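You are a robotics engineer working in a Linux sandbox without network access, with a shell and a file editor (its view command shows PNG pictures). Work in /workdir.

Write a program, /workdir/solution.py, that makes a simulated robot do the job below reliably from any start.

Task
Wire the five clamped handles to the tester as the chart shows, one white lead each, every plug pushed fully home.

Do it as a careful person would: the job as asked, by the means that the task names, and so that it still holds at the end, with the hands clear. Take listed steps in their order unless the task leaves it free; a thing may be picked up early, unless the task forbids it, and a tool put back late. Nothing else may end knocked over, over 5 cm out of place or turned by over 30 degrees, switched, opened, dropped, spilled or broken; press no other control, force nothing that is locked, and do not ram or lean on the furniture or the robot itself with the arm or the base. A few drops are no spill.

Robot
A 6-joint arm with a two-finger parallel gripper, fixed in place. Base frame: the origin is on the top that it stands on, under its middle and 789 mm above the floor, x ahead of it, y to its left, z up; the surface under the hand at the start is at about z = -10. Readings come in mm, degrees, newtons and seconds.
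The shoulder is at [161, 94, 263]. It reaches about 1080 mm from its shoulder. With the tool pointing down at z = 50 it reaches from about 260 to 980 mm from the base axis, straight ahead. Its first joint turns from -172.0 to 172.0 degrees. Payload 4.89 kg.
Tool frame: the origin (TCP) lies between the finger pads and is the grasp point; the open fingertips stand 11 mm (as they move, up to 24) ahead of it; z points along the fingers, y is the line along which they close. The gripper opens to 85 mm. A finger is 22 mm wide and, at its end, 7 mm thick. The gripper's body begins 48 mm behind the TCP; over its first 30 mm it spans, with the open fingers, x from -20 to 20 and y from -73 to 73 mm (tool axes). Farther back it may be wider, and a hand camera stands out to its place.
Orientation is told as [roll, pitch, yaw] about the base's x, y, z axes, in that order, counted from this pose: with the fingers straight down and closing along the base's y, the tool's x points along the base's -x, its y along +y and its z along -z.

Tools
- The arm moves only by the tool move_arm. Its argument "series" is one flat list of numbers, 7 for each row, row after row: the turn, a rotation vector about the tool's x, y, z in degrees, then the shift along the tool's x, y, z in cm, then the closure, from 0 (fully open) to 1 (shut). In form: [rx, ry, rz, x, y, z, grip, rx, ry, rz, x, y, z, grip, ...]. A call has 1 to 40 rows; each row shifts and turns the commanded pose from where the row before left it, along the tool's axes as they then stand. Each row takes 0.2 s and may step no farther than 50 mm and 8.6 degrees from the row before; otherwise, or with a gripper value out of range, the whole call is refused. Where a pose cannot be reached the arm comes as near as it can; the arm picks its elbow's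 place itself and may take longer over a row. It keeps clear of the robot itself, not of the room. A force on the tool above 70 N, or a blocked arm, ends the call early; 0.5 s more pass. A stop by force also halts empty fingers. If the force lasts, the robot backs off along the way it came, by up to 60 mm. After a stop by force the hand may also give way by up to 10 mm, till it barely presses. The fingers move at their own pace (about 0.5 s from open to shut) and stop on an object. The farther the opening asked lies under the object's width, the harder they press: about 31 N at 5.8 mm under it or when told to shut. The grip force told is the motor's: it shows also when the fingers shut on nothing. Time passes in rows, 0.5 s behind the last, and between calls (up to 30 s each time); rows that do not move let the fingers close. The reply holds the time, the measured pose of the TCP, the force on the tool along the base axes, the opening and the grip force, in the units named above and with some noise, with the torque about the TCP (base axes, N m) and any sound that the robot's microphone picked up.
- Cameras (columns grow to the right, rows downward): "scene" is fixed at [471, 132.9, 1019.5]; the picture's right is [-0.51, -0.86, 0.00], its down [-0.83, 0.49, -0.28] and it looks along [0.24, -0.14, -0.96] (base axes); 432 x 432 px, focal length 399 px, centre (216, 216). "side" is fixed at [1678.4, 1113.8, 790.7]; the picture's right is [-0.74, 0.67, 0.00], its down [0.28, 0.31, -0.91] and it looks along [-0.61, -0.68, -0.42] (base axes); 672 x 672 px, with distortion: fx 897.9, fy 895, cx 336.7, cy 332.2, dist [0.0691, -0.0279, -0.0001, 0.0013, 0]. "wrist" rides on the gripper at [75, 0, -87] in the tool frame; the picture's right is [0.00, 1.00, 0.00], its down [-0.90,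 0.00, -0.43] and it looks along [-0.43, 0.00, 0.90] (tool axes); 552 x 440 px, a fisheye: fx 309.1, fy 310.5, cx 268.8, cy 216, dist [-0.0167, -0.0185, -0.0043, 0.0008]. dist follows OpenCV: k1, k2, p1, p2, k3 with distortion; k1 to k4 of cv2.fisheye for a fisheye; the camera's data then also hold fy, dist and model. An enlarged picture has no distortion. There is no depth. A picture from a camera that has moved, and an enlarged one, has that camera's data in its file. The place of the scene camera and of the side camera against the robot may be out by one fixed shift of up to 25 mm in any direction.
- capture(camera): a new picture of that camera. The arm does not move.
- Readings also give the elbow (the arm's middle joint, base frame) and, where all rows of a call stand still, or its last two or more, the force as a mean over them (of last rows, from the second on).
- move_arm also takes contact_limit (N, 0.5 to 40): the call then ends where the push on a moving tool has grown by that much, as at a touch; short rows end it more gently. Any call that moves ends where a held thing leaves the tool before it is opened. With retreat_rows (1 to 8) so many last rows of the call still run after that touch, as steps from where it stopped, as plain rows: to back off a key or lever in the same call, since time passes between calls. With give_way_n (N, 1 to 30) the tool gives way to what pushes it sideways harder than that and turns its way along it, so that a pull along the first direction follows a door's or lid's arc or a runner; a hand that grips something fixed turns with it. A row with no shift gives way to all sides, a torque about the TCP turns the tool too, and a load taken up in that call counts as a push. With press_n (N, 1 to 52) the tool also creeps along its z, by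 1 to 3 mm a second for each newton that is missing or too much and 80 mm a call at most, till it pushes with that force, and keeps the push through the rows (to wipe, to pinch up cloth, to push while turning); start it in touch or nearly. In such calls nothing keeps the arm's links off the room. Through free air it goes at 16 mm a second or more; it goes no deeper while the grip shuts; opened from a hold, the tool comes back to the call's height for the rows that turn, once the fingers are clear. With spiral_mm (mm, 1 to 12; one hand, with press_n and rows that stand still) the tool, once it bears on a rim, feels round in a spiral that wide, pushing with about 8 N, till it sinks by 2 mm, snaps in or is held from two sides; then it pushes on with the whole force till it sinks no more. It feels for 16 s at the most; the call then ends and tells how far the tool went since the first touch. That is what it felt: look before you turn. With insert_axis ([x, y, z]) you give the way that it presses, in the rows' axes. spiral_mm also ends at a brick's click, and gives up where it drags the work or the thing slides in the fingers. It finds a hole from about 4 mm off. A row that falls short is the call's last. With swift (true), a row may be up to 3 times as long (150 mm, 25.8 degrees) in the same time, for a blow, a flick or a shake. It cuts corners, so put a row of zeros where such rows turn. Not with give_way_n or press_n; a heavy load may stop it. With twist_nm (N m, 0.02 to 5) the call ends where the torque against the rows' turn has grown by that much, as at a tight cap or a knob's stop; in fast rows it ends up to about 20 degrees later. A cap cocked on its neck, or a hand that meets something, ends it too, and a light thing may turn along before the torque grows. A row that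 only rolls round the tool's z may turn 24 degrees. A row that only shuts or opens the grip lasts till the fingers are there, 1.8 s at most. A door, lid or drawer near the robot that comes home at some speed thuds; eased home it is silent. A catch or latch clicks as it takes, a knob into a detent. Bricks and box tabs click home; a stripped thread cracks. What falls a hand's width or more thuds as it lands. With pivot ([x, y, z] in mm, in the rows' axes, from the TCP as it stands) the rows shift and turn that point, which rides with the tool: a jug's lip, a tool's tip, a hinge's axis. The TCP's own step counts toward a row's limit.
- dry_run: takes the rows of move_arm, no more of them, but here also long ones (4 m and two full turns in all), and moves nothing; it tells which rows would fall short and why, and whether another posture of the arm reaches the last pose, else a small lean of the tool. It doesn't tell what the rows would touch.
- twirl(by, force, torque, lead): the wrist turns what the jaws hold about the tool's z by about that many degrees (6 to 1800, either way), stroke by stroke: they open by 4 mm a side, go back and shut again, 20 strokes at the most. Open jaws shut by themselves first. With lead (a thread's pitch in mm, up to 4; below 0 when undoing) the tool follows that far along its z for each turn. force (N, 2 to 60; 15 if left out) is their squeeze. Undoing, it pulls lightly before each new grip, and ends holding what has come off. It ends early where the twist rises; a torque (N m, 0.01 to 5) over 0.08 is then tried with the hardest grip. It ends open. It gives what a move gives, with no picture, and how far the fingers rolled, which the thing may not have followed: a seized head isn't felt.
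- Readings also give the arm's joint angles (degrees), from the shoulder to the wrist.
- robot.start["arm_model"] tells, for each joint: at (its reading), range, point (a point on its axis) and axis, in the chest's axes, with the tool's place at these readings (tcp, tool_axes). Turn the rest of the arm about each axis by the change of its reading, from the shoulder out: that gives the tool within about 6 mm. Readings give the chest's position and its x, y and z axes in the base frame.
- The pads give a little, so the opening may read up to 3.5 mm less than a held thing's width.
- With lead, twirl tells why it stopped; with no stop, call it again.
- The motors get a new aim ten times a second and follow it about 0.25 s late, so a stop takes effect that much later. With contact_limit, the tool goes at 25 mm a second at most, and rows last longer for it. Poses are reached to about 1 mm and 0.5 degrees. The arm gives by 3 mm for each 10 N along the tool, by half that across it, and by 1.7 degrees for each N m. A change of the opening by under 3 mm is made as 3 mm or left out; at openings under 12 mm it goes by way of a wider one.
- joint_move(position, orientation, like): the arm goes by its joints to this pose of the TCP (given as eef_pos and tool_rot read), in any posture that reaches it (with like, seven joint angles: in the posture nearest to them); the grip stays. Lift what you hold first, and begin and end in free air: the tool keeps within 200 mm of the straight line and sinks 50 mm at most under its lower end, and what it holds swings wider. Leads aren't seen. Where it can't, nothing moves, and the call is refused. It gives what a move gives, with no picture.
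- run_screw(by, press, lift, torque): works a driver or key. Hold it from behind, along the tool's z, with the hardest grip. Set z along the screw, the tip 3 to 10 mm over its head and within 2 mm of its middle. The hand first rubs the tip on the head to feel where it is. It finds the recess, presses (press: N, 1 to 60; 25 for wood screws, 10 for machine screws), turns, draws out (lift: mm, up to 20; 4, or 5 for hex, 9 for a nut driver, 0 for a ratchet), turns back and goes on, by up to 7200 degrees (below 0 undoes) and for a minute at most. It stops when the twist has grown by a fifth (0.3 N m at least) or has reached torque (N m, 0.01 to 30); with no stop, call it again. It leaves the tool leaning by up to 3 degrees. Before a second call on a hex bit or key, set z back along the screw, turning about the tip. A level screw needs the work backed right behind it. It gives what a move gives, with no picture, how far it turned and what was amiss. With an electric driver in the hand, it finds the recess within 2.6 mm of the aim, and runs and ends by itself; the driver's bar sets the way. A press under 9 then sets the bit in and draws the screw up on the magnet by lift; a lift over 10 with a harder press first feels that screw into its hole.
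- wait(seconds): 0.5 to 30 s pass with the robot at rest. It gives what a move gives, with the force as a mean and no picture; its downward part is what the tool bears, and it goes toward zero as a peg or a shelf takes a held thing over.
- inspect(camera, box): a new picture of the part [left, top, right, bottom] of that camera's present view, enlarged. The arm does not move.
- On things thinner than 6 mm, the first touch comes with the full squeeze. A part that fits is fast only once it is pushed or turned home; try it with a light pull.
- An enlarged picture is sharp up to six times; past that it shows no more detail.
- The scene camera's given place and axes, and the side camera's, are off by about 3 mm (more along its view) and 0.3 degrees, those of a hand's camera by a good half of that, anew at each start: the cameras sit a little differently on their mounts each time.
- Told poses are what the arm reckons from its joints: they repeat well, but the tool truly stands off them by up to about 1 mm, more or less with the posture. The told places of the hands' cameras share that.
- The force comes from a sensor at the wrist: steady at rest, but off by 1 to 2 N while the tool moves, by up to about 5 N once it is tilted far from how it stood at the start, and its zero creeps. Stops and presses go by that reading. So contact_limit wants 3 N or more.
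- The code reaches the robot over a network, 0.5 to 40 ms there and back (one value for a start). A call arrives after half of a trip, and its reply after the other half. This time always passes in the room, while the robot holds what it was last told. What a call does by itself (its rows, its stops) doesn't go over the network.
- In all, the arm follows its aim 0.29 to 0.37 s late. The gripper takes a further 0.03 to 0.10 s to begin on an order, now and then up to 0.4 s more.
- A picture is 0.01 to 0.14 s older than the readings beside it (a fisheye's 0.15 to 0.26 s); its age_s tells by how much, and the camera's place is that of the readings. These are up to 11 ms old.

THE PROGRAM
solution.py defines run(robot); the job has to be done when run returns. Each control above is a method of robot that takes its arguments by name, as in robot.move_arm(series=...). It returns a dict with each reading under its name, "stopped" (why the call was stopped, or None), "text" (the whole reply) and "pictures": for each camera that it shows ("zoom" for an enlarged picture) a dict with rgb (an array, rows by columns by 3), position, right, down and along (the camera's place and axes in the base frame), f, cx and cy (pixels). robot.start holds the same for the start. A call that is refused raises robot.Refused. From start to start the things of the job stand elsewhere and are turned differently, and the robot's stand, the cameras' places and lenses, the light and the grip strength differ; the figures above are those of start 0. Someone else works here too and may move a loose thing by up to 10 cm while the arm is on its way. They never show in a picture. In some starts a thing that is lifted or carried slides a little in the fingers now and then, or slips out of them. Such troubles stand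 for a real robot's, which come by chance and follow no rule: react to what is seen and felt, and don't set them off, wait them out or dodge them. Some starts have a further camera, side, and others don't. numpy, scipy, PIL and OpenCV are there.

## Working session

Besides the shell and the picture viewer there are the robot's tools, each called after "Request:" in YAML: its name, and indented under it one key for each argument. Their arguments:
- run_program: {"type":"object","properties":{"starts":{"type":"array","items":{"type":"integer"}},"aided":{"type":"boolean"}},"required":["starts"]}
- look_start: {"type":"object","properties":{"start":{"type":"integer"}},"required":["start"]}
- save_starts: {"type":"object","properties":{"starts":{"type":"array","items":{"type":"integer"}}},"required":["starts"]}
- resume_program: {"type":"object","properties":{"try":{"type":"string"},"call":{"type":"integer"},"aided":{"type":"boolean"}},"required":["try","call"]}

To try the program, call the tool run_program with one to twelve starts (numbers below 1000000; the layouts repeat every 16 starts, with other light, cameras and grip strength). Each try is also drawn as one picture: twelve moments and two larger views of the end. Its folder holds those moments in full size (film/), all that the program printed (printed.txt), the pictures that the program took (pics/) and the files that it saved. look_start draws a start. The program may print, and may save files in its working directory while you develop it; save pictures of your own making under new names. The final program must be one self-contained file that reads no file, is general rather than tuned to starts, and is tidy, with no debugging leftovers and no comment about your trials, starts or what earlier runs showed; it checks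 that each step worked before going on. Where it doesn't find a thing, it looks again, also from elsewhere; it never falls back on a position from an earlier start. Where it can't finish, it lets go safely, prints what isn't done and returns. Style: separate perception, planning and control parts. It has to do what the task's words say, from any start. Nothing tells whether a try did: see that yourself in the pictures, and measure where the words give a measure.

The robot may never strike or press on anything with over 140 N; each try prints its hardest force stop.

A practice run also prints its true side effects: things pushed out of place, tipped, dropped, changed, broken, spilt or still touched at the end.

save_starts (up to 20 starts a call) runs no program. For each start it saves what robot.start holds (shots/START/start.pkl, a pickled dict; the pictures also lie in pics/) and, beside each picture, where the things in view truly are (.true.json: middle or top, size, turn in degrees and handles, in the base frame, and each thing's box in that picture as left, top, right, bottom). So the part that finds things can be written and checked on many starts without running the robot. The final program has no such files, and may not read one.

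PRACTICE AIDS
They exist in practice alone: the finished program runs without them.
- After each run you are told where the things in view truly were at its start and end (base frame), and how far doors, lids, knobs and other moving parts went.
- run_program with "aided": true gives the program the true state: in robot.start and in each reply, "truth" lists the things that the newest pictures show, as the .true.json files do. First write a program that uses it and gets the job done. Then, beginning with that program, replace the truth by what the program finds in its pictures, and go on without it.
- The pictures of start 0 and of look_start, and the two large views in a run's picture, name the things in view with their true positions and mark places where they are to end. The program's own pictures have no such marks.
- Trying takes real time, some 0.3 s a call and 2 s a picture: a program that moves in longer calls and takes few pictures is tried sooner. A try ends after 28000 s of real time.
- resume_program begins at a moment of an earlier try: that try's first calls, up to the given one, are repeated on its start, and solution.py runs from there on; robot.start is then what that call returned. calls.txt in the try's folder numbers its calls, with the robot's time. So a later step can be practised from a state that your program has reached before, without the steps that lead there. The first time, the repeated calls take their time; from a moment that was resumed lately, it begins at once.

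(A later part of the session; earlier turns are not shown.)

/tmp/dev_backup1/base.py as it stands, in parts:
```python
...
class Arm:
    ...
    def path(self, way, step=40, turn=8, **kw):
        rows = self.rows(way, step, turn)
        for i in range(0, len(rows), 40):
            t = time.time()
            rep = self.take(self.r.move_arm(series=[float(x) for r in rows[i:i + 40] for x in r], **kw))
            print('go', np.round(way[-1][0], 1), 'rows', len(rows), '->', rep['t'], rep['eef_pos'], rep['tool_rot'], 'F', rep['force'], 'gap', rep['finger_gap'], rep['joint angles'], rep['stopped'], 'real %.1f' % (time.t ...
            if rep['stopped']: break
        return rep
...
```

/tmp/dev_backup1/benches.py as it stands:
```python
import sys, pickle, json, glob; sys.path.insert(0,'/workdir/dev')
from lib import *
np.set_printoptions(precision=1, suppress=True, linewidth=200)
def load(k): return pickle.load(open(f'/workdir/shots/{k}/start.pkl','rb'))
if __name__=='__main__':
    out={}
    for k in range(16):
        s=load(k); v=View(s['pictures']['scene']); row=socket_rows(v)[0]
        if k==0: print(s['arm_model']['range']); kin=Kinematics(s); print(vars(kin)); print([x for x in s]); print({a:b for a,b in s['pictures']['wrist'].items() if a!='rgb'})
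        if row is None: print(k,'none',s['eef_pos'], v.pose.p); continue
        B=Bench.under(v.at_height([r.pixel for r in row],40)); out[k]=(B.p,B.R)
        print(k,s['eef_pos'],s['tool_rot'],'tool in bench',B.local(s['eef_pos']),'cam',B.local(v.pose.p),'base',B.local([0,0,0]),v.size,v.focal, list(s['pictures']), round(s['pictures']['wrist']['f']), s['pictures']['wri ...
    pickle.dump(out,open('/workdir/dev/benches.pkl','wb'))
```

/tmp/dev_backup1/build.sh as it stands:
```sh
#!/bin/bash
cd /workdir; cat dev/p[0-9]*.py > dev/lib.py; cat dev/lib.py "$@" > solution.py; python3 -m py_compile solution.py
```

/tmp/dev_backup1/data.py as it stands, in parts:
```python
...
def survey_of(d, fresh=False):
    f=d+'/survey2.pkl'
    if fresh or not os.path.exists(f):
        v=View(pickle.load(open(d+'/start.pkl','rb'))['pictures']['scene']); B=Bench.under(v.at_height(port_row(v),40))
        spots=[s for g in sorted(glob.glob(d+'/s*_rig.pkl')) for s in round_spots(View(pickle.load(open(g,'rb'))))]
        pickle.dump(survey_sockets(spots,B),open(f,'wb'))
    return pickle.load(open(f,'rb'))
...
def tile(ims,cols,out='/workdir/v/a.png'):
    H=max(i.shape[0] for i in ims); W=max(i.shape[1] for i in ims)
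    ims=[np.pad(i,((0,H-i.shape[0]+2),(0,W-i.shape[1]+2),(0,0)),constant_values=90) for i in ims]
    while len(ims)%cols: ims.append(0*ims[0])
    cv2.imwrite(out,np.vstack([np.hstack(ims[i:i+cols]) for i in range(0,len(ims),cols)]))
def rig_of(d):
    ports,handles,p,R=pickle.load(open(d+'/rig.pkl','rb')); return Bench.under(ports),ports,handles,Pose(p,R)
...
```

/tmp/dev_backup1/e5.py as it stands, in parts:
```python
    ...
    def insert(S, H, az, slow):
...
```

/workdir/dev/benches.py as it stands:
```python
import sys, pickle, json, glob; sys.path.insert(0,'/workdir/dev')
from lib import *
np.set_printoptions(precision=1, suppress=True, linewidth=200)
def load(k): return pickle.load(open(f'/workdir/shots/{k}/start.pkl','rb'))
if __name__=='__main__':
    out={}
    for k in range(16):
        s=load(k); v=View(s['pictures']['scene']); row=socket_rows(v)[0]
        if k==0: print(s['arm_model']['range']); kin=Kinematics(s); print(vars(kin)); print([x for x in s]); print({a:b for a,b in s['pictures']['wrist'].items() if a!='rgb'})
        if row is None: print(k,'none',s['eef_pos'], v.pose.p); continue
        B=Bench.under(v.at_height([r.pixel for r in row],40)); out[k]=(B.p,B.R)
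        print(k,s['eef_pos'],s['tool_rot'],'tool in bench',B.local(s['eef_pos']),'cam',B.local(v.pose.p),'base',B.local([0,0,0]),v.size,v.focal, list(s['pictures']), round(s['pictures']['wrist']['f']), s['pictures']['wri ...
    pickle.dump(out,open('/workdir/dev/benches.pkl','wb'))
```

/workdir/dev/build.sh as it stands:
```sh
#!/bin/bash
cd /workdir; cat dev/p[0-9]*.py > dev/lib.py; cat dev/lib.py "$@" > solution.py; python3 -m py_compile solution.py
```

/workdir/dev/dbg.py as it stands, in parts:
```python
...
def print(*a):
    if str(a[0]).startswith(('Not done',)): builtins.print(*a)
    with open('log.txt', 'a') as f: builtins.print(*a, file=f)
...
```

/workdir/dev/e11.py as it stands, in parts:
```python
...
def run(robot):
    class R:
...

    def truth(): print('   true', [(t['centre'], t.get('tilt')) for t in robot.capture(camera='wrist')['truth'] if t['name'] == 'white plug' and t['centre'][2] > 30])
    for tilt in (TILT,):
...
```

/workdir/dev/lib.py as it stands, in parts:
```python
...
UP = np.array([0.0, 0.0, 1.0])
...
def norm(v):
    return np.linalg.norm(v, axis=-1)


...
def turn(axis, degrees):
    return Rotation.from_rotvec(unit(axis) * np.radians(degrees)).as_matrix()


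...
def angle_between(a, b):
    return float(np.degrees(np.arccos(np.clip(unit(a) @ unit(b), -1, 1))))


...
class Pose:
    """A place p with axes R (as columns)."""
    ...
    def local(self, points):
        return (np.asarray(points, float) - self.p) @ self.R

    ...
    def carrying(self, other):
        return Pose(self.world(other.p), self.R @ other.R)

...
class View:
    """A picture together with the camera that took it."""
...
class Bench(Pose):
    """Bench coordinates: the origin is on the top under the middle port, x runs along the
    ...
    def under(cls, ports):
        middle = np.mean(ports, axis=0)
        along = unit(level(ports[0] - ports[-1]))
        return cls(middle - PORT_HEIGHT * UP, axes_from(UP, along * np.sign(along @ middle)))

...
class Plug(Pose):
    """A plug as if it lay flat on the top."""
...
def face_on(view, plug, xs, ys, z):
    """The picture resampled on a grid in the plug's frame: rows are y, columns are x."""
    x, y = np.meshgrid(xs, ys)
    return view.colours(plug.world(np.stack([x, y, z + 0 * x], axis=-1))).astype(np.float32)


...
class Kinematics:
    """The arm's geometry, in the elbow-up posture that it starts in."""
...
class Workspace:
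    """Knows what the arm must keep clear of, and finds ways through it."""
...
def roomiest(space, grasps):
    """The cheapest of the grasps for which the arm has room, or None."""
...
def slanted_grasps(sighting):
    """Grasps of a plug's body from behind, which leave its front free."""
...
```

```bash
cd /workdir && ls runs/016_start33 | head -20; ls runs/016_start33/film; cat dev/m.py; cat dev/ins.py
```

```text
calls.txt
film
film.png
log.txt
pics
printed.txt
rig.pkl
s003_wrist_measure_sockets.pkl
s005_wrist_measure_sockets.pkl
s007_wrist_measure_sockets.pkl
s009_wrist_measure_sockets.pkl
s011_wrist_read_chart.pkl
s013_wrist_look_over.pkl
s014_wrist_look_over.pkl
s016_wrist_look_over.pkl
s017_wrist_look_over.pkl
s019_wrist_pick.pkl
s020_wrist_pick.pkl
s020_wrist_pick.pkl.arg
s030_wrist_lay_tail.pkl
00_0s.png
01_32s.png
02_89s.png
03_132s.png
04_169s.png
05_288s.png
06_368s.png
07_522s.png
08_674s.png
09_836s.png
10_1149s.png
11_1246s.png
#!/usr/bin/env python3
"""montage: m.py out cols size files..."""
import sys,cv2,numpy as np,pickle,os
out,cols,size=sys.argv[1],int(sys.argv[2]),int(sys.argv[3])
ims=[]
for f in sys.argv[4:]:
    im=pickle.load(open(f,'rb'))['rgb'][:,:,::-1].copy() if f.endswith('.pkl') else cv2.imread(f)
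    s=size/max(im.shape[:2]); im=cv2.resize(im,None,fx=s,fy=s,interpolation=cv2.INTER_AREA if s<1 else cv2.INTER_CUBIC)
    cv2.putText(im,os.path.basename(f)[:-4],(3,14),0,0.45,(0,255,255),1)
    ims.append(im)
H=max(i.shape[0] for i in ims); W=max(i.shape[1] for i in ims)
ims=[np.pad(i,((0,H-i.shape[0]),(0,W-i.shape[1]),(0,0))) for i in ims]
while len(ims)%cols: ims.append(np.zeros_like(ims[0]))
cv2.imwrite(out,np.vstack([np.hstack(ims[i:i+cols]) for i in range(0,len(ims),cols)]))
# ins.py RUN [starts]: per insertion: touch height vs final, then (sunk since touch, Fz) per call
import sys,re,glob
for f in sorted(glob.glob('/workdir/runs/%s_start*/log.txt'%sys.argv[1])):
    s=f.split('start')[1].split('/')[0]
    if sys.argv[2:] and s not in sys.argv[2:]: continue
    print('==',s); on=False
    for l in open(f):
        if '<plug_advance' in l: on=True; out=[re.sub(r'\s+',' ',l.split('advance')[1]).strip()]; z0=None
        elif on and l.startswith('      #'):
            v=re.findall(r'\[([^\]]*)\]',l); z=float(v[0].split()[2]); F=float(v[1].split()[2])
            if 'row' in l and l.rstrip().endswith('touch'): z0=z; out.append('|')
            elif z0 is not None: out.append('%.1f/%.0f%s'%(z0-z,F,'*' if 'snap' in l else '!' if 'pop' in l else ''))
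        elif on and ('<push_home' in l or 'SETBACK' in l):
            on=False; print(' '.join(out if len(out)<18 else out[:14]+['...']+out[-3:]), re.sub(r'\s+',' ',l.split('@')[1]).strip())
```

```bash
cd /workdir && python3 dev/ins.py 016 | cut -c1-230; ls runs/016_start33/*side* runs/016_start39/*side* | tr '\n' ' '
```

```text
== 32
@48 (-0.20 0.67) TRUE [ 0.4 -0.5 0.8] tilt 2 | 5.2/0 5.2/6 5.2/8 5.5/12 6.3/14 6.9/17 7.1/21 7.2/23 7.7/27* 6.4/2 61 True tip [5.3 0.3 0.3]
@97 (2.60 0.60) TRUE [2.6 0.6 2.5] tilt 3 | 6.7/2 6.7/9 6.7/11 8.2/12 10.1/12* 10.2/15 10.3/21 10.3/1 107 True tip [10.5 0.2 -5. ]
@132 (0.20 0.53) TRUE [ 1.7 -0.2 2.2] tilt 4 | 8.1/2 8.1/5 8.2/9 8.4/12 8.5/17 9.6/15 10.9/16* 11.1/18 11.2/23 11.2/0 146 True tip [ 7.4 -1. 0.7]
@194 (-0.00 0.55) TRUE [ 0.5 -0.9 1.1] tilt 1 | 5.6/6 5.3/-7 4.8/-6 -7.9/-1 -5.2/-0 | 3.6/0 3.6/6 3.7/10 3.8/12 4.0/16 4.0/19 ... 6.3/23 7.0/26* 7.0/0 215 True tip [ 6.2 0.8 -3.6]
@275 (0.30 0.51) TRUE [ 1.3 -0.4 3.8] tilt 7 | 5.2/1 5.2/6 5.3/10 6.0/12 6.7/14 6.9/17 7.7/17 9.4/18* 9.7/19 10.6/23 10.6/0 290 True tip [ 6.9 -0.4 -4.1]
== 33
@48 (-0.40 0.66) TRUE [-0.8 -0.4 -0.8] tilt 6 | 3.1/2 3.1/9 3.1/11 3.2/15 3.3/19 3.4/22 4.0/24 4.1/27 5.4/28 5.5/32 5.5/36 8.8/32* 8.9/3 63 True tip [9.2 1.7 0.6]
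@97 (-0.10 0.67) TRUE [-1.3 0.2 1.7] tilt 0 | 3.6/8 3.3/-10 2.8/-12 -9.4/-2 -6.3/-2 | 3.4/-0 3.5/4 3.5/9 3.9/13 4.2/16 4.7/18 ... 9.5/16* 9.6/21 9.6/-1 115 True tip [ 9.3 -0.1 -1.2]
@156 (-1.00 0.62) TRUE [-2.1 0.6 -0.1] tilt 1 | 3.6/9 3.4/-6 3.4/-6 -9.5/2 -6.2/1 | 4.1/3 4.1/10 4.2/13 4.2/15 4.3/20 5.9/21 ... 6.1/30 9.6/26* 10.0/2 175 True tip [9.6 0. 0.4]
@193 (4.30 0.66) TRUE [ 3.7 -0.1 2.9] tilt 0 | 2.3/-2 2.3/4 2.8/9 3.2/12 3.6/16 4.1/20 4.3/23 7.6/19 9.0/19* 9.0/-2 207 True tip [ 9.3 -1.1 -2.2]
@245 (-0.40 0.62) TRUE [-1.4 -0.4 0.1] tilt 1 | 3.6/3 3.6/9 3.7/12 3.8/16 3.9/18 5.1/21 5.1/24 5.4/29 7.4/26 8.7/27* 8.7/3 260 True tip [8.9 1.5 1.8]
@281 (1.80 0.60) TRUE [ 1.4 -0.1 0.6] tilt 8 | 2.6/10 2.4/-5 2.4/-7 -7.5/-3 -5.7/-2 | 3.8/6 3.8/-7 4.1/-5 -7.7/-3 -5.3/-2 | ... 6.8/23 9.3/19* 9.4/-2 306 True tip [ 8.8 -0. 0.1]
@344 (-0.20 0.64) TRUE [-1.3 0.5 0.2] tilt 1 | 3.4/3 3.4/8 3.5/12 3.6/17 4.5/22 4.6/26 5.6/24 5.7/30 5.8/33 5.8/38 6.0/42 7.6/40 ... 7.5/49 7.6/51 7.6/2 421 False tip [ 9.1 2.5 -1.6]
@458 (-0.50 0.47) TRUE [-0.8 0.1 2.8] tilt 0 | 4.9/2 4.9/10 5.0/13 5.1/18 5.2/21 5.8/26 6.9/25 6.9/28 7.1/33 10.5/26* 10.6/3 471 True tip [ 9.3 1.7 -2.3]
@493 (1.00 0.60) TRUE [-0.7 -0.5 1.3] tilt 3 | 1.0/-2 1.1/6 2.7/9 2.8/12 3.5/16 4.3/19 4.3/24 8.0/18* 8.5/-6 506 True tip [ 9.5 -1.4 -1.4]
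@544 (-0.00 0.61) TRUE [-0.5 -0.5 -0.1] tilt 1 | 2.8/2 2.8/8 2.9/13 3.2/18 3.6/20 3.9/24 4.1/27 5.1/30 7.9/27* 8.3/-1 558 True tip [9.1 2. 1.6]
@576 (0.20 0.60) TRUE [-1.2 -0.1 0.4] tilt 1 | 3.1/6 2.9/-14 2.4/-16 -10.2/-3 -7.0/-2 | 3.9/-1 4.0/6 4.0/8 4.2/13 4.8/16 5.5/19 ... 8.5/21 10.0/23* 10.0/-2 594 True tip [ 9.5 -0.4 0.1]
== 36
@48 (-0.00 0.64) TRUE [-0.9 -0.2 -0. ] tilt 1 | 6.0/-0* 6.1/4 6.2/7 6.9/10 7.0/14 7.0/19 7.0/20 7.1/25 7.1/28 7.1/30 7.2/34 7.3/38 ... 15.2/45 15.3/50 14.8/1 134 False tip [8.2 2. 5.6]
@171 (-0.90 0.65) TRUE [-0.4 0.2 -0.3] tilt 3 | 5.2/4 4.8/-10 4.6/-9 -8.3/-1 -6.3/-1 | 5.6/-1 5.7/6 5.8/9 5.9/12 7.4/13 8.9/13* ... 9.7/18 9.8/22 9.8/0 191 True tip [ 8.3 0.5 -0.8]
@237 (-0.20 0.51) TRUE [-0.8 -0.3 0.9] tilt 1 | 4.7/2* 4.8/8 6.2/10 6.2/14 6.3/18 6.3/24 6.3/28 6.4/31 6.5/36 6.7/39 7.6/42 8.7/44 ... 10.5/47 11.7/49 11.7/1 255 False tip [15.1 -0.4 -0.4]
@282 (0.10 0.39) TRUE [-0. -0.4 2.1] tilt 1 | 5.6/2 5.7/9 5.7/12 5.9/17 10.2/12* 10.4/16 10.5/19 10.6/24 10.6/2 295 True tip [10.5 -0.7 0.8]
@320 (-0.20 0.61) TRUE [ 0.8 0.2 -0.1] tilt 7 | 5.5/-0 5.5/5 5.6/8 5.8/10 7.4/13 7.8/15 8.4/18 8.6/21 9.6/23* 9.6/-0 334 True tip [ 8.1 0.8 -1.1]
@352 (-0.90 0.51) TRUE [-0.5 0.6 -0.7] tilt 11 | 4.7/1 4.8/9 5.0/12 5.6/16 5.7/21 6.0/27 6.0/30 6.9/36 6.9/39 7.1/44 7.8/46 11.5/40* 11.5/2 369 True tip [10.4 -0.4 -0.4]
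@408 (-0.00 0.62) TRUE [-0.3 -0.5 0.4] tilt 1 | 3.9/0 4.0/5 4.1/10 4.2/13 5.9/13 7.2/14* 7.8/16 7.8/20 7.8/-0 421 True tip [9.1 1.4 1.7]
@439 (1.30 0.59) TRUE [ 1.4 -0.2 -1.1] tilt 6 | 2.7/2 2.8/6 2.9/12 3.5/13 4.3/17 4.5/18 6.2/19 8.4/20* 8.5/22 8.6/5 451 True tip [ 9.6 -0.5 0.1]
@492 (0.10 0.66) TRUE [-0.1 -0.5 -0.2] tilt 8 | 5.7/0 5.7/5 5.7/9 7.5/10 8.8/12* 9.4/14 9.4/19 9.4/-0 504 True tip [ 9.3 0.6 -0.7]
@538 (-0.80 0.60) TRUE [-0.4 -0.3 -0.7] tilt 3 | 4.5/2 4.6/11 5.0/12 7.0/13* 8.4/14 8.6/20 8.6/25 8.7/2 550 True tip [ 9.3 -0.4 0.1]
@590 (-0.00 0.65) TRUE [-0.3 -0.1 -0. ] tilt 2 | 4.1/-0* 4.2/8 4.2/10 4.4/15 4.5/21 4.5/24 4.6/30 4.7/34 4.8/39 4.9/43 5.2/46 6.5/46 ... 12.9/47 13.0/50 12.5/1 660 False tip [7.3 1.3 6.8]
@696 (0.40 0.65) TRUE [ 0.2 -0.2 -1.2] tilt 1 | 7.6/0* 7.6/8 7.6/10 7.7/16 7.8/21 7.9/24 8.0/28 8.2/34 8.3/37 8.6/42 9.3/44 10.1/45 ... 17.3/49 17.3/53 16.8/-0 763 False tip [7.4 1.3 7.3]
@809 (-0.30 0.52) TRUE [-0.2 -0.6 3.1] tilt 1 | 10.3/0* 10.3/6 10.4/11 10.4/17 10.5/22 10.5/25 10.6/31 10.7/35 11.0/37 11.6/41 12.6/44 13.3/47 ... 11.7/45 11.8/50 11.8/-0 879 False tip [12.8 0.9 -2.1]
@922 (-0.70 0.60) TRUE [-1.7 -0. 3.1] tilt 22 | 3.2/0 3.2/5 3.4/11 3.6/15 3.7/18 4.1/22 4.6/26 4.7/32 4.8/36 4.8/39 5.0/45 6.2/46 ... 15.8/44 15.9/51 15.5/-0 991 False tip [ 3.7 2.8 10.3]
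@1027 (-0.60 0.43) TRUE [-0.5 0.5 2. ] tilt 1 | 8.5/0* 8.5/9 8.6/12 8.8/16 9.0/22 9.2/27 10.0/28 11.3/31 12.1/34 12.1/38 12.1/43 12.2/49 ... 10.8/46 10.8/51 10.7/-3 1096 False tip [13.3 1.4 -3.3]
== 39
@49 (0.50 0.64) TRUE [1.5 0.7 0.8] tilt 3 | 2.6/7 2.5/-1 2.4/-2 -5.1/-1 -4.4/-1 | 1.6/-0 1.6/6 1.8/8 2.4/12 3.5/12 4.0/17 ... 5.6/34 9.8/29* 9.8/-1 71 True tip [ 8.3 3. -2.5]
@108 (0.20 0.55) TRUE [1.6 0.2 0.1] tilt 1 | 4.1/11 3.8/-1 3.1/-2 -6.0/2 -5.8/1 | 2.6/2 2.7/10 2.7/15 2.7/17 3.3/22 3.5/26 ... 10.9/47 12.5/48* 12.6/3 135 True tip [13. -1.3 -3.3]
@175 (0.50 0.64) TRUE [ 0.8 0.8 -0. ] tilt 2 | 4.0/8 3.9/-4 3.6/-4 3.1/-19 -10.8/-1 | 4.1/0 4.1/4 4.2/9 4.3/12 4.4/15 5.0/19 ... 7.3/35 10.5/31* 10.5/-1 198 True tip [ 8.2 1.3 -1.9]
@235 (1.10 0.55) TRUE [ 1.9 -0.6 1.8] tilt 4 | 4.0/3 4.1/9 4.1/15 4.2/20 5.6/22 5.7/28 5.8/32 8.1/29 10.2/29* 10.3/3 248 True tip [11. 0.2 -2.1]
@269 (0.20 0.58) TRUE [ 2.1 0.7 -0.5] tilt 1 | 3.9/-1 4.0/5 4.1/11 4.2/13 4.3/18 4.4/21 6.1/21 6.2/26 6.2/29 6.4/35 6.5/39 6.6/42 ... 10.7/40 11.5/44* 11.3/-0 320 True tip [11.7 1.8 -1.5]
@338 (0.70 0.69) TRUE [ 1.6 -0.5 0.8] tilt 1 | 1.1/4 1.1/8 1.6/12 2.5/14 3.4/16 3.4/21 4.0/22 4.1/26 5.3/28 5.7/28 5.8/34 6.0/39 6.0/42 9.7/38* 9.7/3 357 True tip [10.3 -2.6 -1. ]
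@379 (1.20 0.60) TRUE [2.6 0. 1.1] tilt 4 | 3.7/6 3.6/-3 3.3/-3 2.7/-23 -10.0/-2 | 4.2/1 4.2/6 4.3/9 4.5/15 4.6/17 5.2/18 ... 7.1/36 10.2/29* 10.2/-1 402 True tip [ 6.5 0. -2.4]
@420 (0.40 0.64) TRUE [1.2 0.1 0.6] tilt 1 | 2.4/8 -1.9/2 -2.7/2 -6.2/2 -6.1/2 | 3.0/11 -0.9/2 -1.1/2 -6.3/2 -6.0/2 | ... 11.3/40 11.6/46 11.6/2 457 False tip [14.9 -1.8 12.8]
@482 (1.10 0.62) TRUE [ 1.2 -0.3 1.9] tilt 3 | 2.6/3 2.7/9 2.7/15 2.8/21 4.3/23 4.4/27 6.4/26 9.7/23* 9.7/3 495 True tip [10.6 1.4 -4.1]
@533 (-0.40 0.67) TRUE [1. 0.3 1.4] tilt 1 | 3.7/8 3.7/-0 3.3/-5 -4.6/-2 -3.2/-1 | 2.8/-1 2.8/8 2.8/11 3.3/16 3.3/21 5.1/22 ... 5.2/33 8.1/30* 8.4/0 554 True tip [ 6.2 -0.6 -2.7]
@572 (0.40 0.56) TRUE [ 2.1 -0.9 1.1] tilt 4 | 2.3/2 2.4/11 2.9/15 3.0/19 4.2/21 4.3/24 5.5/27 5.5/32 5.6/35 8.6/32* 9.4/4 585 True tip [ 9. -1.2 -2.5]
runs/016_start33/s066_side_overview.pkl runs/016_start33/s118_side_overview.pkl runs/016_start33/s178_side_overview.pkl runs/016_start33/s210_side_overview.pkl runs/016_start33/s263_side_overview.pkl runs/016_start33/s309_side_overview.pkl runs/016_start33/s431_side_overview.pkl runs/016_start33/s474_side_overview.pkl runs/016_start33/s509_side_overview.pkl runs/016_start33/s561_side_overview.pkl runs/016_start33/s597_side_overview.pkl runs/016_start33/s600_side_overview.pkl runs/016_start39/s074_side_overview.pkl runs/016_start39/s138_side_overview.pkl runs/016_start39/s201_side_overview.pkl runs/016_start39/s251_side_overview.pkl runs/016_start39/s323_side_overview.pkl runs/016_start39/s360_side_overview.pkl runs/016_start39/s405_side_overview.pkl runs/016_start39/s463_side_overview.pkl runs/016_start39/s498_side_overview.pkl runs/016_start39/s557_side_overview.pkl runs/016_start39/s588_side_overview.pkl runs/016_start39/s591_side_overview.pkl 
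```

```bash
cd /workdir && python3 dev/m.py v/a.png 3 520 runs/016_start33/s066_side* runs/016_start33/s178_side* runs/016_start33/s600_side* runs/016_start39/s074_side* runs/016_start39/s405_side* runs/016_start39/s591_side*
```

```text
(no output)
```

View /workdir/v/a.png

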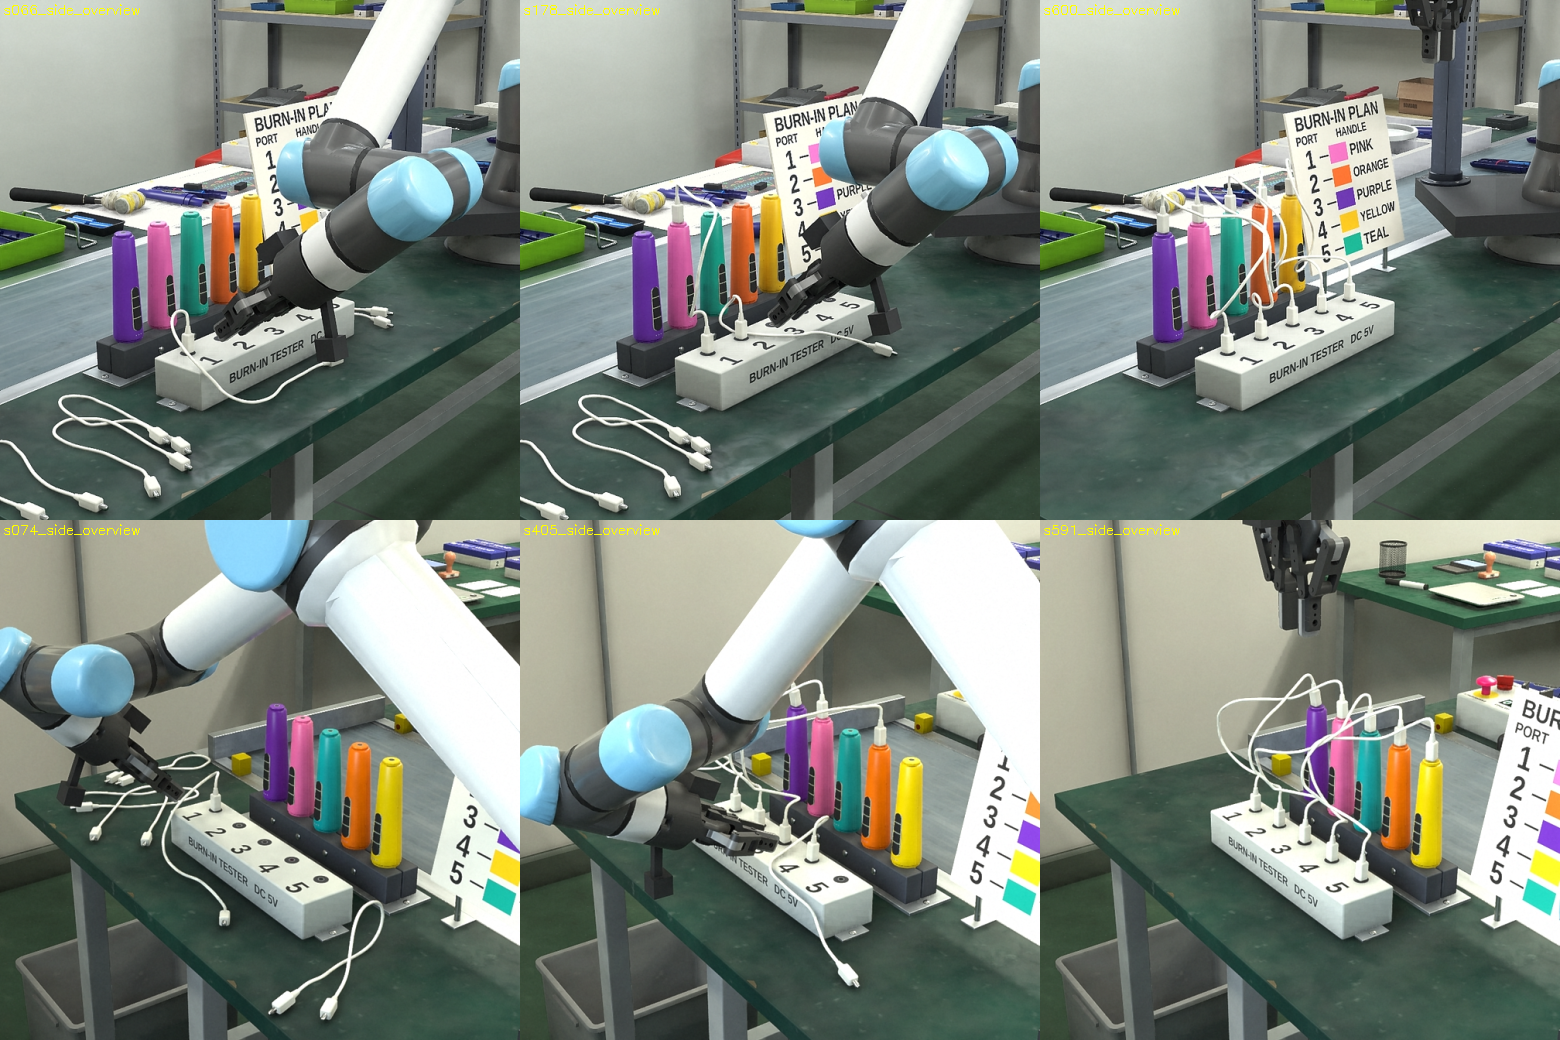

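```bash
cd /workdir && awk '/#270 /,/#322 /' runs/016_start39/log.txt | sed -e 's/  */ /g' -e 's/ r[0-9]* / /' | cut -c1-110 | awk 'NR<8 || NR%2==0'; python3 - <<'E'
import re,collections
T=collections.Counter(); 
for s in (33,39):
    t0=0; pend=0
    for l in open(f'/workdir/runs/016_start{s}/log.txt'):
        m=re.match(r'\s+#\d+ t([\d.]+)',l)
        if m: t=float(m.group(1)); pend+=t-t0; t0=t
        else:
            m=re.match(r'\s*>?[<>](\w+)',l)
            if m: T[m.group(0).strip()]+=pend; pend=0
print({k:round(v/2) for k,v in T.items() if v>1})
E
```

```text
 #270 t541.9 n3 [ 0.4 21.6 89.9] F [ 1. -1.5 -0.6] g 12.0 J6 110.0
 #271 t543.6 n9 4.0 [ 0.6 21.7 85.8] F [ 1.6 -1.5 -2. ] g 12.0 J6 109.9 stopped in row 6: touch
 #272 t558.3 n2 [ 0.1 24.2 81.9] F [ 0.6 -1.9 -0.7] g 12.0 J6 114.5 the tool went since the first touch: [-0.4
 ><find_socket @272 [ 1.1 -1.5 -0.6] 
 #273 t559.5 n3 [ 0.1 24.2 81.8] F [-1. 0.4 4.7] g 12.0 J6 114.7
 #274 t560.7 n3 [ 0.1 24.4 81.7] F [-2.5 0.1 10.6] g 12.0 J6 115.1
 #275 t561.9 n3 [-0.1 24.4 81.6] F [-0.3 -1. 12.8] g 12.0 J6 115.2
 #276 t563.1 n3 [-0.1 24.5 81.5] F [-1.5 1.4 18.2] g 12.0 J6 115.4
 #278 t565.6 n3 [-0.1 24.4 79.7] F [ 0.4 0.6 20.7] g 12.0 J6 115.5
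 #280 t568.0 n3 [-0.1 24.6 79.6] F [-1.6 0.5 29. ] g 12.0 J6 115.9
 #282 t570.4 n3 [-0.2 24.8 79.3] F [-2.4 -0.1 39.3] g 12.0 J6 116.4
 #284 t572.8 n3 [-0.5 24.8 78.8] F [-0.3 1.6 42. ] g 12.0 J6 116.4
 #286 t575.1 n3 [-0.5 24.6 75.4] F [-0.9 -0.5 41.7] g 12.0 J6 116.5
 #288 t577.5 n3 [-0.3 24.6 74.3] F [ 0.8 -1.4 44.8] g 12.0 J6 116.5
 #290 t579.9 n3 [-0.6 24.7 73.2] F [-1.2 0.1 52.2] g 12.0 J6 116.8
 #292 t583.3 n5 [-0.7 21.5 76.2] F [ 1. 2. -0.4] g 12.0 J6 109.5
 #294 t585.8 n3 [-0.6 21.7 76. ] F [-2.4 1.8 10. ] g 12.0 J6 110.0
 #296 t588.2 n3 [-0.8 21.9 75.8] F [-1.8 0.7 17.9] g 12.0 J6 110.4
 #298 t590.6 n3 [-1.2 22.2 75.5] F [-1.5 -0.3 25.1] g 12.0 J6 110.8
 #300 t593.0 n3 [-1.4 22.3 75.4] F [-0. 1.7 31.9] g 12.0 J6 110.9
 #302 t595.5 n3 [-1.3 22.3 73.9] F [-1.5 0.4 37.3] g 12.0 J6 111.1
 #304 t597.9 n3 [-1.5 22.5 73.7] F [-0.5 1.7 44.3] g 12.0 J6 111.3
 #306 t600.3 n3 [-1.5 22.7 73.4] F [-4.5 -1.8 52.3] g 12.0 J6 111.9
 #308 t603.8 n5 [-1.6 19.3 76.1] F [3.5 3.8 0.2] g 12.0 J6 106.0
 #310 t606.2 n3 [-1.6 19.6 75.9] F [-1.2 -0.5 10.2] g 12.0 J6 106.6
 #312 t608.6 n3 [-1.6 19.7 75.8] F [-3.5 0.8 18. ] g 12.0 J6 106.8
 #314 t611.0 n3 [-1.8 19.8 75.7] F [-1.7 1.9 24.9] g 12.0 J6 106.9
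 #316 t613.5 n3 [-1.8 20.2 75.3] F [-3.6 -1.4 33.9] g 12.0 J6 107.4
 #318 t615.9 n3 [-2. 20.3 75.1] F [-2.1 0.3 40.5] g 12.0 J6 107.5
 #320 t618.7 n5 [-2.1 19.9 74.5] F [ 2.3 2.8 -0.3] g 12.0 J6 107.0
 #321 t619.7 n1 [-2.4 20.3 75.1] F [-0.1 -0.6 1.9] g 26.4 J6 107.3
{'<survey': 16, '>pick_loose_lead': 19, '<look_over': 61, '<nose_up': 76, '<close_on': 120, '><pick': 17, '>lay_tail': 65, '<lay_tail': 56, '><put_down': 48, '>plug_in': 186, '><find_socket': 322, '<push_home': 218, '><plug_in': 25, '<withdraw': 3}
```

```bash
cd /workdir && cat > /tmp/t12.py <<'E'
import sys; sys.path.insert(0,'/workdir/dev')
from data import *
class Free(Sighting):
    def in_the_way(s,*a): return False, False
for k in map(int, sys.argv[1:]):
    d=f'/workdir/runs/009_start{k}'; S=survey_of(d); B=Bench.under(S.ports); W=Workspace(Kinematics(load(k-16)),B)
    print(k, B.local([0,0,0]).round(), 'headings 0,15,...')
    for x in (-220,-180,-140,-100,0,100,140,180,220):
        o=''
        for y in (100,120,135):
            for a in range(0,360,15):
                q=B.carrying(Pose(np.array([x,y,6.]),turn(UP,a))); g=roomiest(W,slanted_grasps(Free(None,Plug(q.p,q.R),[])))
                o+=('|' if a%90==0 else '')+(str(min(9,int(g.cost*2))) if g else '.')
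            o+='   '
        print('%5d'%x,o)
E
dev/build.sh; python3 /tmp/t12.py 16 20 23
```

```text
16 [-663.   57.    9.] headings 0,15,...
 -220 |....53|7.7321|100000|00009.   |....42|333220|000000|00006.   |....51|232210|000000|00004.   
 -180 |..9369|...379|500000|00002.   |9.9433|673232|000000|00001.   |..9402|333210|000000|000014   
 -140 |29....|.....9|500000|00001.   |323335|..6332|000000|00000.   |921123|333210|000000|000002   
 -100 |59....|.....9|500000|00000.   |723339|..5332|000000|000008   |.11123|763210|000000|000002   
    0 |59....|9....9|500000|00000.   |82338.|523332|000000|000003   |.01249|422210|000000|000001   
  100 |6.....|6....9|510000|00000.   |.3...6|223332|110000|000003   |.0...6|222110|110000|000001   
  140 |7.....|6....9|222000|00000.   |.7...6|223332|322100|000003   |.4...6|211112|332100|000001   
  180 |.....6|69623.|..6200|00000.   |.8...6|22323.|..6310|000003   |.4...6|20023.|..6310|000001   
  220 |.....6|2026..|...930|000009   |.9...6|2026..|....30|000003   |.5...6|2026..|....41|000001   
20 [-666.   72.    0.] headings 0,15,...
 -220 |....33|5.6321|100000|0000..   |....32|333220|000000|00009.   |....31|222210|000000|00006.   
 -180 |..8349|..8379|500000|00002.   |..9333|333232|000000|00001.   |..9302|332210|000000|00001.   
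 -140 |29....|.....9|500000|00001.   |223333|793332|000000|00000.   |321112|333210|000000|00000.   
 -100 |59....|.....9|500000|00000.   |123336|..5332|000000|00000.   |611123|333210|000000|000009   
    0 |59....|9....9|500000|00000.   |42336.|523332|000000|000006   |801237|322210|000000|000003   
  100 |5.....|6....9|510000|00000.   |73..95|223332|110000|000003   |.05..5|222110|110000|000003   
  140 |5.....|6....9|422000|00000.   |.6...5|223332|322100|000003   |.4...6|211112|332100|000003   
  180 |5....5|69723.|..6200|00000.   |.6...6|22323.|..6310|000003   |.4...6|20023.|..6310|000003   
  220 |6....6|2036..|...930|000009   |.6...6|2026..|....30|000003   |.4...6|2026..|....30|000003   
23 [-668.  -36.   10.] headings 0,15,...
 -220 |......|....31|100000|000004   |......|...620|000000|000002   |......|..6310|000000|000001   
 -180 |.38...|....79|500000|000001   |.337..|...632|000000|000001   |.236..|..7310|000000|000001   
 -140 |.9....|.....9|500000|000001   |.139..|...532|000000|000000   |.126..|..6210|000000|000000   
 -100 |.9....|.....9|500000|000000   |.23...|..5332|000000|000000   |.126..|..5210|000000|000000   
    0 |.9....|9....9|500000|000000   |.25...|523332|000000|000000   |.036..|322210|000000|000000   
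  100 |......|6....9|511000|000000   |.....6|323332|121000|000000   |.9...6|322111|221100|000000   
  140 |......|6....9|433200|000000   |.....6|323333|333210|000000   |.8...6|311123|333210|000000   
  180 |.....6|69626.|...620|000000   |.....6|32326.|...630|000000   |.8...7|31026.|...831|000000   
  220 |.....6|3026..|....63|000000   |.....6|3026..|.....3|000000   |.8...7|3026..|.....5|000000   
```

```bash
cd /workdir
cat > /tmp/n1.py <<'E'
import sys; sys.path.insert(0,'/workdir/dev')
from data import *
def samples(runs=('016',)):
    out=[]
    for r in runs:
      for f in sorted(glob.glob(f'/workdir/runs/{r}_start*/*.arg')):
        if 'plug_in' in f: continue
        d=os.path.dirname(f); B,_,_,c=rig_of(d); pic=pickle.load(open(f[:-4],'rb')); p,R,res=pickle.load(open(f,'rb'))
        T=[t for t in pic['truth'] or [] if t['name']=='white plug']
        if not T: continue
        t=min(T,key=lambda t:norm(p-t['centre']))
        out.append((f[14:-4].replace('_wrist','').replace('_start','/')[:-4],View(pic,c),Plug(p,R),t,res,pic,B))
    return out
if __name__=='__main__':
    S=samples(); print(len(S), S[0][3]); ims=[]
    for name,v,plug,t,res,pic,B in S:
        tl=t.get('tilt',0)
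        if tl>3 or abs(res)>3:
            print(name,'est %.1f'%res,'true',tl,plug.local(t['centre']).round(1))
            im=cv2.resize(pic['rgb'][:,:,::-1],(260,260)).copy(); cv2.putText(im,'%s %.0f/%d'%(name[4:11],res,tl),(3,14),0,0.5,(0,255,255)); ims.append(im)
    tile(ims,6)
E
python3 /tmp/n1.py
```

```text
94 {'name': 'white plug', 'centre': [392.0, 81.0, -3.0], 'size': [12.0, 12.0, 42.0], 'yaw': 133.0, 'tilt': 90, 'foot_top_z': [-9.0, 3.0]}
016/32/s020_pick est 1.1 true 90 [ 3.2 -0.1  1. ]
016/32/s037_regrip est 0.0 true 79 [ 2.7 -0.1  3. ]
016/32/s040_pick est -12.4 true 79 [0.4 0.8 3. ]
016/32/s071_pick est -8.6 true 82 [ 0.3 -1.   2. ]
016/32/s089_pick est 0.1 true 90 [-0.2 -0.7  2. ]
016/32/s120_pick est -2.1 true 90 [ 1.4 -0.1  1. ]
016/32/s225_pick est -9.2 true 77 [1.3 0.9 3. ]
016/32/s235_pick est -9.8 true 77 [1.  1.1 3. ]
016/32/s245_pick est -9.5 true 77 [1.3 1.  3. ]
016/32/s255_pick est 0.0 true 77 [15.3  0.3  3. ]
016/32/s300_pick est 0.0 true 79 [8. 1. 3.]
016/32/s310_pick est 0.0 true 79 [8.1 0.9 3. ]
016/32/s320_pick est 0.0 true 79 [8.7 0.6 3. ]
016/32/s330_pick est 0.0 true 79 [8.6 0.7 3. ]
016/33/s020_pick est 8.0 true 90 [ 2.2 -0.6  0.3]
016/33/s037_regrip est 0.0 true 82 [ 4.  -1.1  2.3]
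016/33/s040_pick est -8.8 true 82 [-1.5 -0.6  2.3]
016/33/s073_pick est 0.0 true 90 [ 0.6 -0.6  0.3]
016/33/s086_regrip est 0.0 true 90 [1.9 1.6 2.3]
016/33/s089_pick est 0.4 true 90 [-0.8  0.8  2.3]
016/33/s128_pick est 0.9 true 90 [ 0.3 -0.3  0.3]
016/33/s145_regrip est -4.3 true 80 [ 2.8 -0.6  4.3]
016/33/s148_pick est -11.0 true 80 [-0.7 -0.2  4.3]
016/33/s185_pick est -16.5 true 69 [ 3.1 -0.3  4.3]
016/33/s217_pick est -0.0 true 90 [ 1.5 -0.3  0.3]
016/33/s234_regrip est 1.0 true 87 [ 2.9 -0.5  1.3]
016/33/s237_pick est -2.9 true 87 [-0.8 -0.1  1.3]
016/33/s270_pick est -7.5 true 80 [ 3.6 -0.2  2.3]
016/33/s273_pick est -11.1 true 80 [-0.3 -0.8  2.3]
016/33/s316_pick est -1.1 true 90 [-0.2 -0.9  0.3]
016/33/s333_regrip est -3.3 true 84 [ 1.8 -1.   1.3]
016/33/s336_pick est -5.8 true 84 [-1.3 -0.8  1.3]
016/33/s446_pick est 0.1 true 90 [-0.6  0.6  2.3]
016/33/s481_pick est -25.8 true 54 [5.5 0.9 8.3]
016/33/s484_pick est -32.3 true 54 [1.6 0.  8.3]
016/33/s516_pick est 0.0 true 90 [0.2 0.2 0.3]
016/33/s533_regrip est 2.1 true 87 [ 2.4 -0.8  1.3]
016/33/s536_pick est -2.7 true 87 [-1.1 -0.6  1.3]
016/33/s568_pick est 0.3 true 90 [-1.3 -0.   2.3]
016/36/s020_pick est 3.2 true 90 [ 0.9 -0.1  0.1]
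016/36/s037_regrip est -7.7 true 80 [1.8 0.1 4.1]
016/36/s040_pick est -9.2 true 80 [0.1 0.4 4.1]
016/36/s1016_pick est -0.1 true 90 [-0.3  0.7  2.1]
016/36/s1124_pick est 0.0 true 104 [-5.5  1.3  3.1]
016/36/s1161_pick est 0.0 true 64 [-0.3  0.8 -0.9]
016/36/s157_pick est 5.6 true 95 [ 0.1 -0.   1.1]
016/36/s160_pick est 4.1 true 95 [-0.8  0.1  1.1]
016/36/s201_pick est 7.6 true 96 [ 1.  -0.3  1.1]
016/36/s204_pick est 6.6 true 96 [1.6 0.3 1.1]
016/36/s217_regrip est 0.0 true 90 [-2.4 19.8  1.1]
016/36/s229_pick est 0.5 true 90 [0.2 0.4 1.1]
016/36/s274_pick est 1.1 true 90 [0.1 1.2 2.1]
016/36/s308_pick est -0.2 true 90 [-0.3 -0.2  0.1]
016/36/s344_pick est -13.7 true 81 [-0.3 -0.4  2.1]
016/36/s379_pick est 0.0 true 90 [3.2 0.2 0.1]
016/36/s397_regrip est 0.0 true 99 [ 3.7 -1.2  2.1]
016/36/s400_pick est 9.1 true 99 [ 0.4 -0.   2.1]
016/36/s431_pick est -2.1 true 90 [ 0.6 -0.2  0.1]
016/36/s461_pick est 7.1 true 90 [1.9 0.3 0.1]
016/36/s478_regrip est 0.0 true 101 [ 6.  -2.4  2.1]
016/36/s481_pick est 0.0 true 101 [3.  0.6 2.1]
016/36/s484_pick est 8.1 true 101 [-0.1  0.3  2.1]
016/36/s514_pick est 0.4 true 90 [0.4 0.2 0.1]
016/36/s527_regrip est 0.0 true 90 [1.2 1.3 0.1]
016/36/s530_pick est -3.2 true 90 [-0.2  0.3  0.1]
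016/36/s560_pick est 0.0 true 90 [1.8 0.3 0.1]
016/36/s579_regrip est 0.0 true 97 [ 3.1 -0.5  1.1]
016/36/s582_pick est 6.0 true 97 [-0.1  0.1  1.1]
016/36/s683_pick est 1.9 true 90 [0.3 0.6 0.1]
016/36/s798_pick est 13.5 true 104 [-0.8  0.9  5.1]
016/36/s906_pick est 0.0 true 58 [-1.2  0.7  6.1]
016/39/s020_pick est -1.0 true 90 [1.4 0.1 0.3]
016/39/s038_regrip est -3.6 true 83 [ 3.6 -0.2  3.3]
016/39/s041_pick est -6.7 true 83 [ 1.4 -0.3  3.3]
016/39/s081_pick est 8.9 true 99 [2.4 0.7 2.3]
016/39/s084_pick est 9.8 true 99 [3.6 1.6 2.3]
016/39/s097_regrip est 0.0 true 90 [3.4 0.9 0.3]
016/39/s100_pick est -0.8 true 90 [1.9 0.  0.3]
016/39/s148_pick est -0.5 true 90 [2.7 0.1 0.3]
016/39/s164_regrip est 1.7 true 91 [1.6 0.1 0.3]
016/39/s167_pick est 1.3 true 91 [1.  0.1 0.3]
016/39/s208_pick est 2.3 true 90 [3.7 0.5 3.3]
016/39/s221_regrip est 0.0 true 90 [2.8 2.3 2.3]
016/39/s224_pick est 0.0 true 90 [3.2 0.9 2.3]
016/39/s227_pick est -0.2 true 90 [0.6 0.6 2.3]
016/39/s258_pick est 1.5 true 90 [1.7 0.8 0.3]
016/39/s330_pick est -4.8 true 86 [2.  1.  1.3]
016/39/s367_pick est -1.3 true 90 [ 1.3 -0.2  0.3]
016/39/s412_pick est -11.4 true 79 [1.7 0.1 2.3]
016/39/s474_pick est -0.4 true 90 [1.4 0.2 3.3]
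016/39/s505_pick est 2.2 true 90 [0.  0.5 0.3]
016/39/s522_regrip est -12.3 true 77 [ 2.1 -0.9  3.3]
016/39/s525_pick est -13.0 true 77 [ 1.7 -0.9  3.3]
016/39/s564_pick est -7.7 true 83 [ 1.3 -0.1  2.3]
```

View /workdir/v/a.png

```text
read_image /workdir/v/a.png failed: ret.returncode=1, ret.stderr=b'convert: the picture is 1572x4192 pixels; each side may be at most 4096\n'
```

```bash
cd /workdir && cat > /tmp/n2.py <<'E'
import sys; sys.path.insert(0,'/tmp')
from n1 import *
ims=[]
for name,v,plug,t,res,pic,B in samples():
    tl=t['tilt']-90
    if res==0.0 or abs(res-tl)>4:
        xs, ys = np.arange(-20, 24, 0.2), np.arange(-12, 12, 0.2)
        im=face_on(v,plug,xs,ys,4.0)[:,:,::-1].astype(np.uint8).copy(); cv2.putText(im,'%s %.0f/%d'%(name[4:12],res,tl),(3,14),0,0.45,(0,255,255)); ims.append(im)
tile(ims,6)
E
python3 /tmp/n2.py
```

```text
(no output)
```

View /workdir/v/a.png

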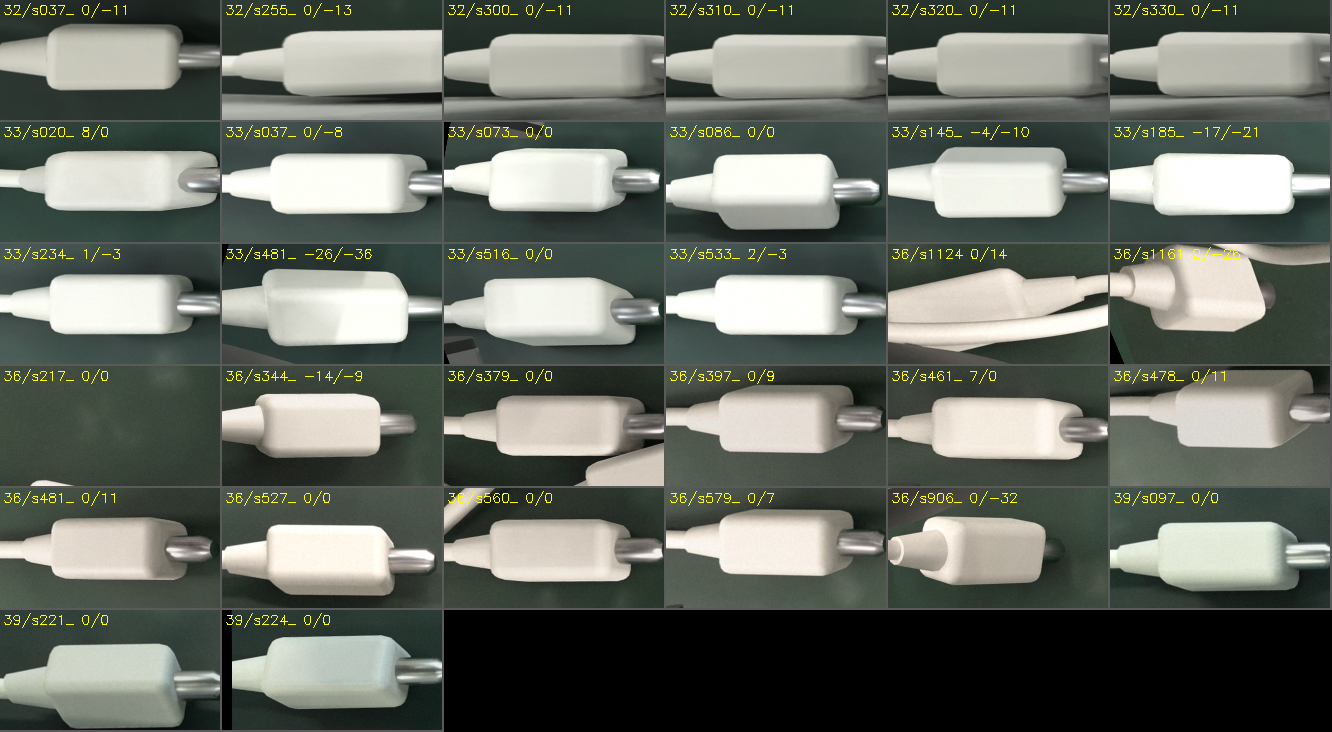

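```bash
cd /workdir && cat > /tmp/n3.py <<'E'
import sys; sys.path.insert(0,'/workdir/dev')
from data import *
def held_samples(runs=('016',)):
    out=[]
    for r in runs:
      for f in sorted(glob.glob(f'/workdir/runs/{r}_start*/*plug_in*.arg')):
        d=os.path.dirname(f); B,_,_,c=rig_of(d); pic=pickle.load(open(f[:-4],'rb')); p,R,res=pickle.load(open(f,'rb'))
        T=[t for t in pic['truth'] or [] if t['name']=='white plug']
        if not T: continue
        t=min(T,key=lambda t:norm(p-t['centre']))
        out.append((f[14:-4].replace('_wrist','').replace('_start','/')[:-4],View(pic,c),Plug(p,R),t,res,pic,B))
    return out
if __name__=='__main__':
  ims=[]
  for name,v,plug,t,res,pic,B in sorted(held_samples(),key=lambda s:-s[3]['tilt'])[:20]:
    xs, ys = np.arange(-22, 26, 0.15), np.arange(-14, 14, 0.15)
    im=face_on(v,plug,xs,ys,4.0)[:,:,::-1].astype(np.uint8).copy(); cv2.putText(im,'%s t%d z%.1f'%(name[4:12],t['tilt'],plug.local(t['centre'])[2]),(3,14),0,0.45,(0,255,255)); ims.append(im)
    print(name[4:12], t['tilt'], t.get('yaw'), 'cam', plug.local(v.pose.p).round(), 'out', np.degrees(np.arctan2(*plug.R[1::-1,2])).round(), 'assumed tilt %.1f'%angle_between(plug.R[:,0],-UP))
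  tile(ims,4)
E
python3 /tmp/n3.py
```

```text
36/s922_ 22 -178.0 cam [-27.  -0. 136.] out 92.0 assumed tilt 0.3
36/s352_ 11 2.0 cam [-24.  -0. 133.] out -88.0 assumed tilt 0.3
33/s281_ 8 -136.0 cam [  5.   2. 137.] out -137.0 assumed tilt 0.3
36/s492_ 8 3.0 cam [-30.  -0. 135.] out 92.0 assumed tilt 0.2
32/s275_ 7 -175.0 cam [  4.   1. 137.] out 94.0 assumed tilt 0.4
36/s320_ 7 -178.0 cam [ -5.  -0. 137.] out 92.0 assumed tilt 0.1
33/s048_ 6 133.0 cam [-24.   2. 136.] out 43.0 assumed tilt 0.2
36/s439_ 6 92.0 cam [  2.  -0. 136.] out -88.0 assumed tilt 0.2
32/s132_ 4 -176.0 cam [  4.   1. 137.] out 93.0 assumed tilt 0.2
39/s235_ 4 2.0 cam [-26.   1. 138.] out -88.0 assumed tilt 0.2
39/s379_ 4 -177.0 cam [  6.   1. 137.] out 93.0 assumed tilt 0.2
39/s572_ 4 2.0 cam [-20.   0. 134.] out -88.0 assumed tilt 0.1
32/s097_ 3 -177.0 cam [-24.   1. 136.] out -87.0 assumed tilt 0.2
33/s493_ 3 151.0 cam [-31.   2. 126.] out -117.0 assumed tilt 0.2
36/s171_ 3 2.0 cam [-29.  -0. 135.] out 92.0 assumed tilt 0.4
36/s538_ 3 111.0 cam [-24.  -0. 136.] out -68.0 assumed tilt 0.3
39/s049_ 3 -178.0 cam [-28.   1. 133.] out 92.0 assumed tilt 0.3
39/s482_ 3 -68.0 cam [-26.   1. 135.] out -68.0 assumed tilt 0.3
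32/s048_ 2 -176.0 cam [-30.   1. 131.] out 94.0 assumed tilt 0.1
36/s590_ 2 -177.0 cam [-25.  -0. 136.] out 92.0 assumed tilt 0.1
```

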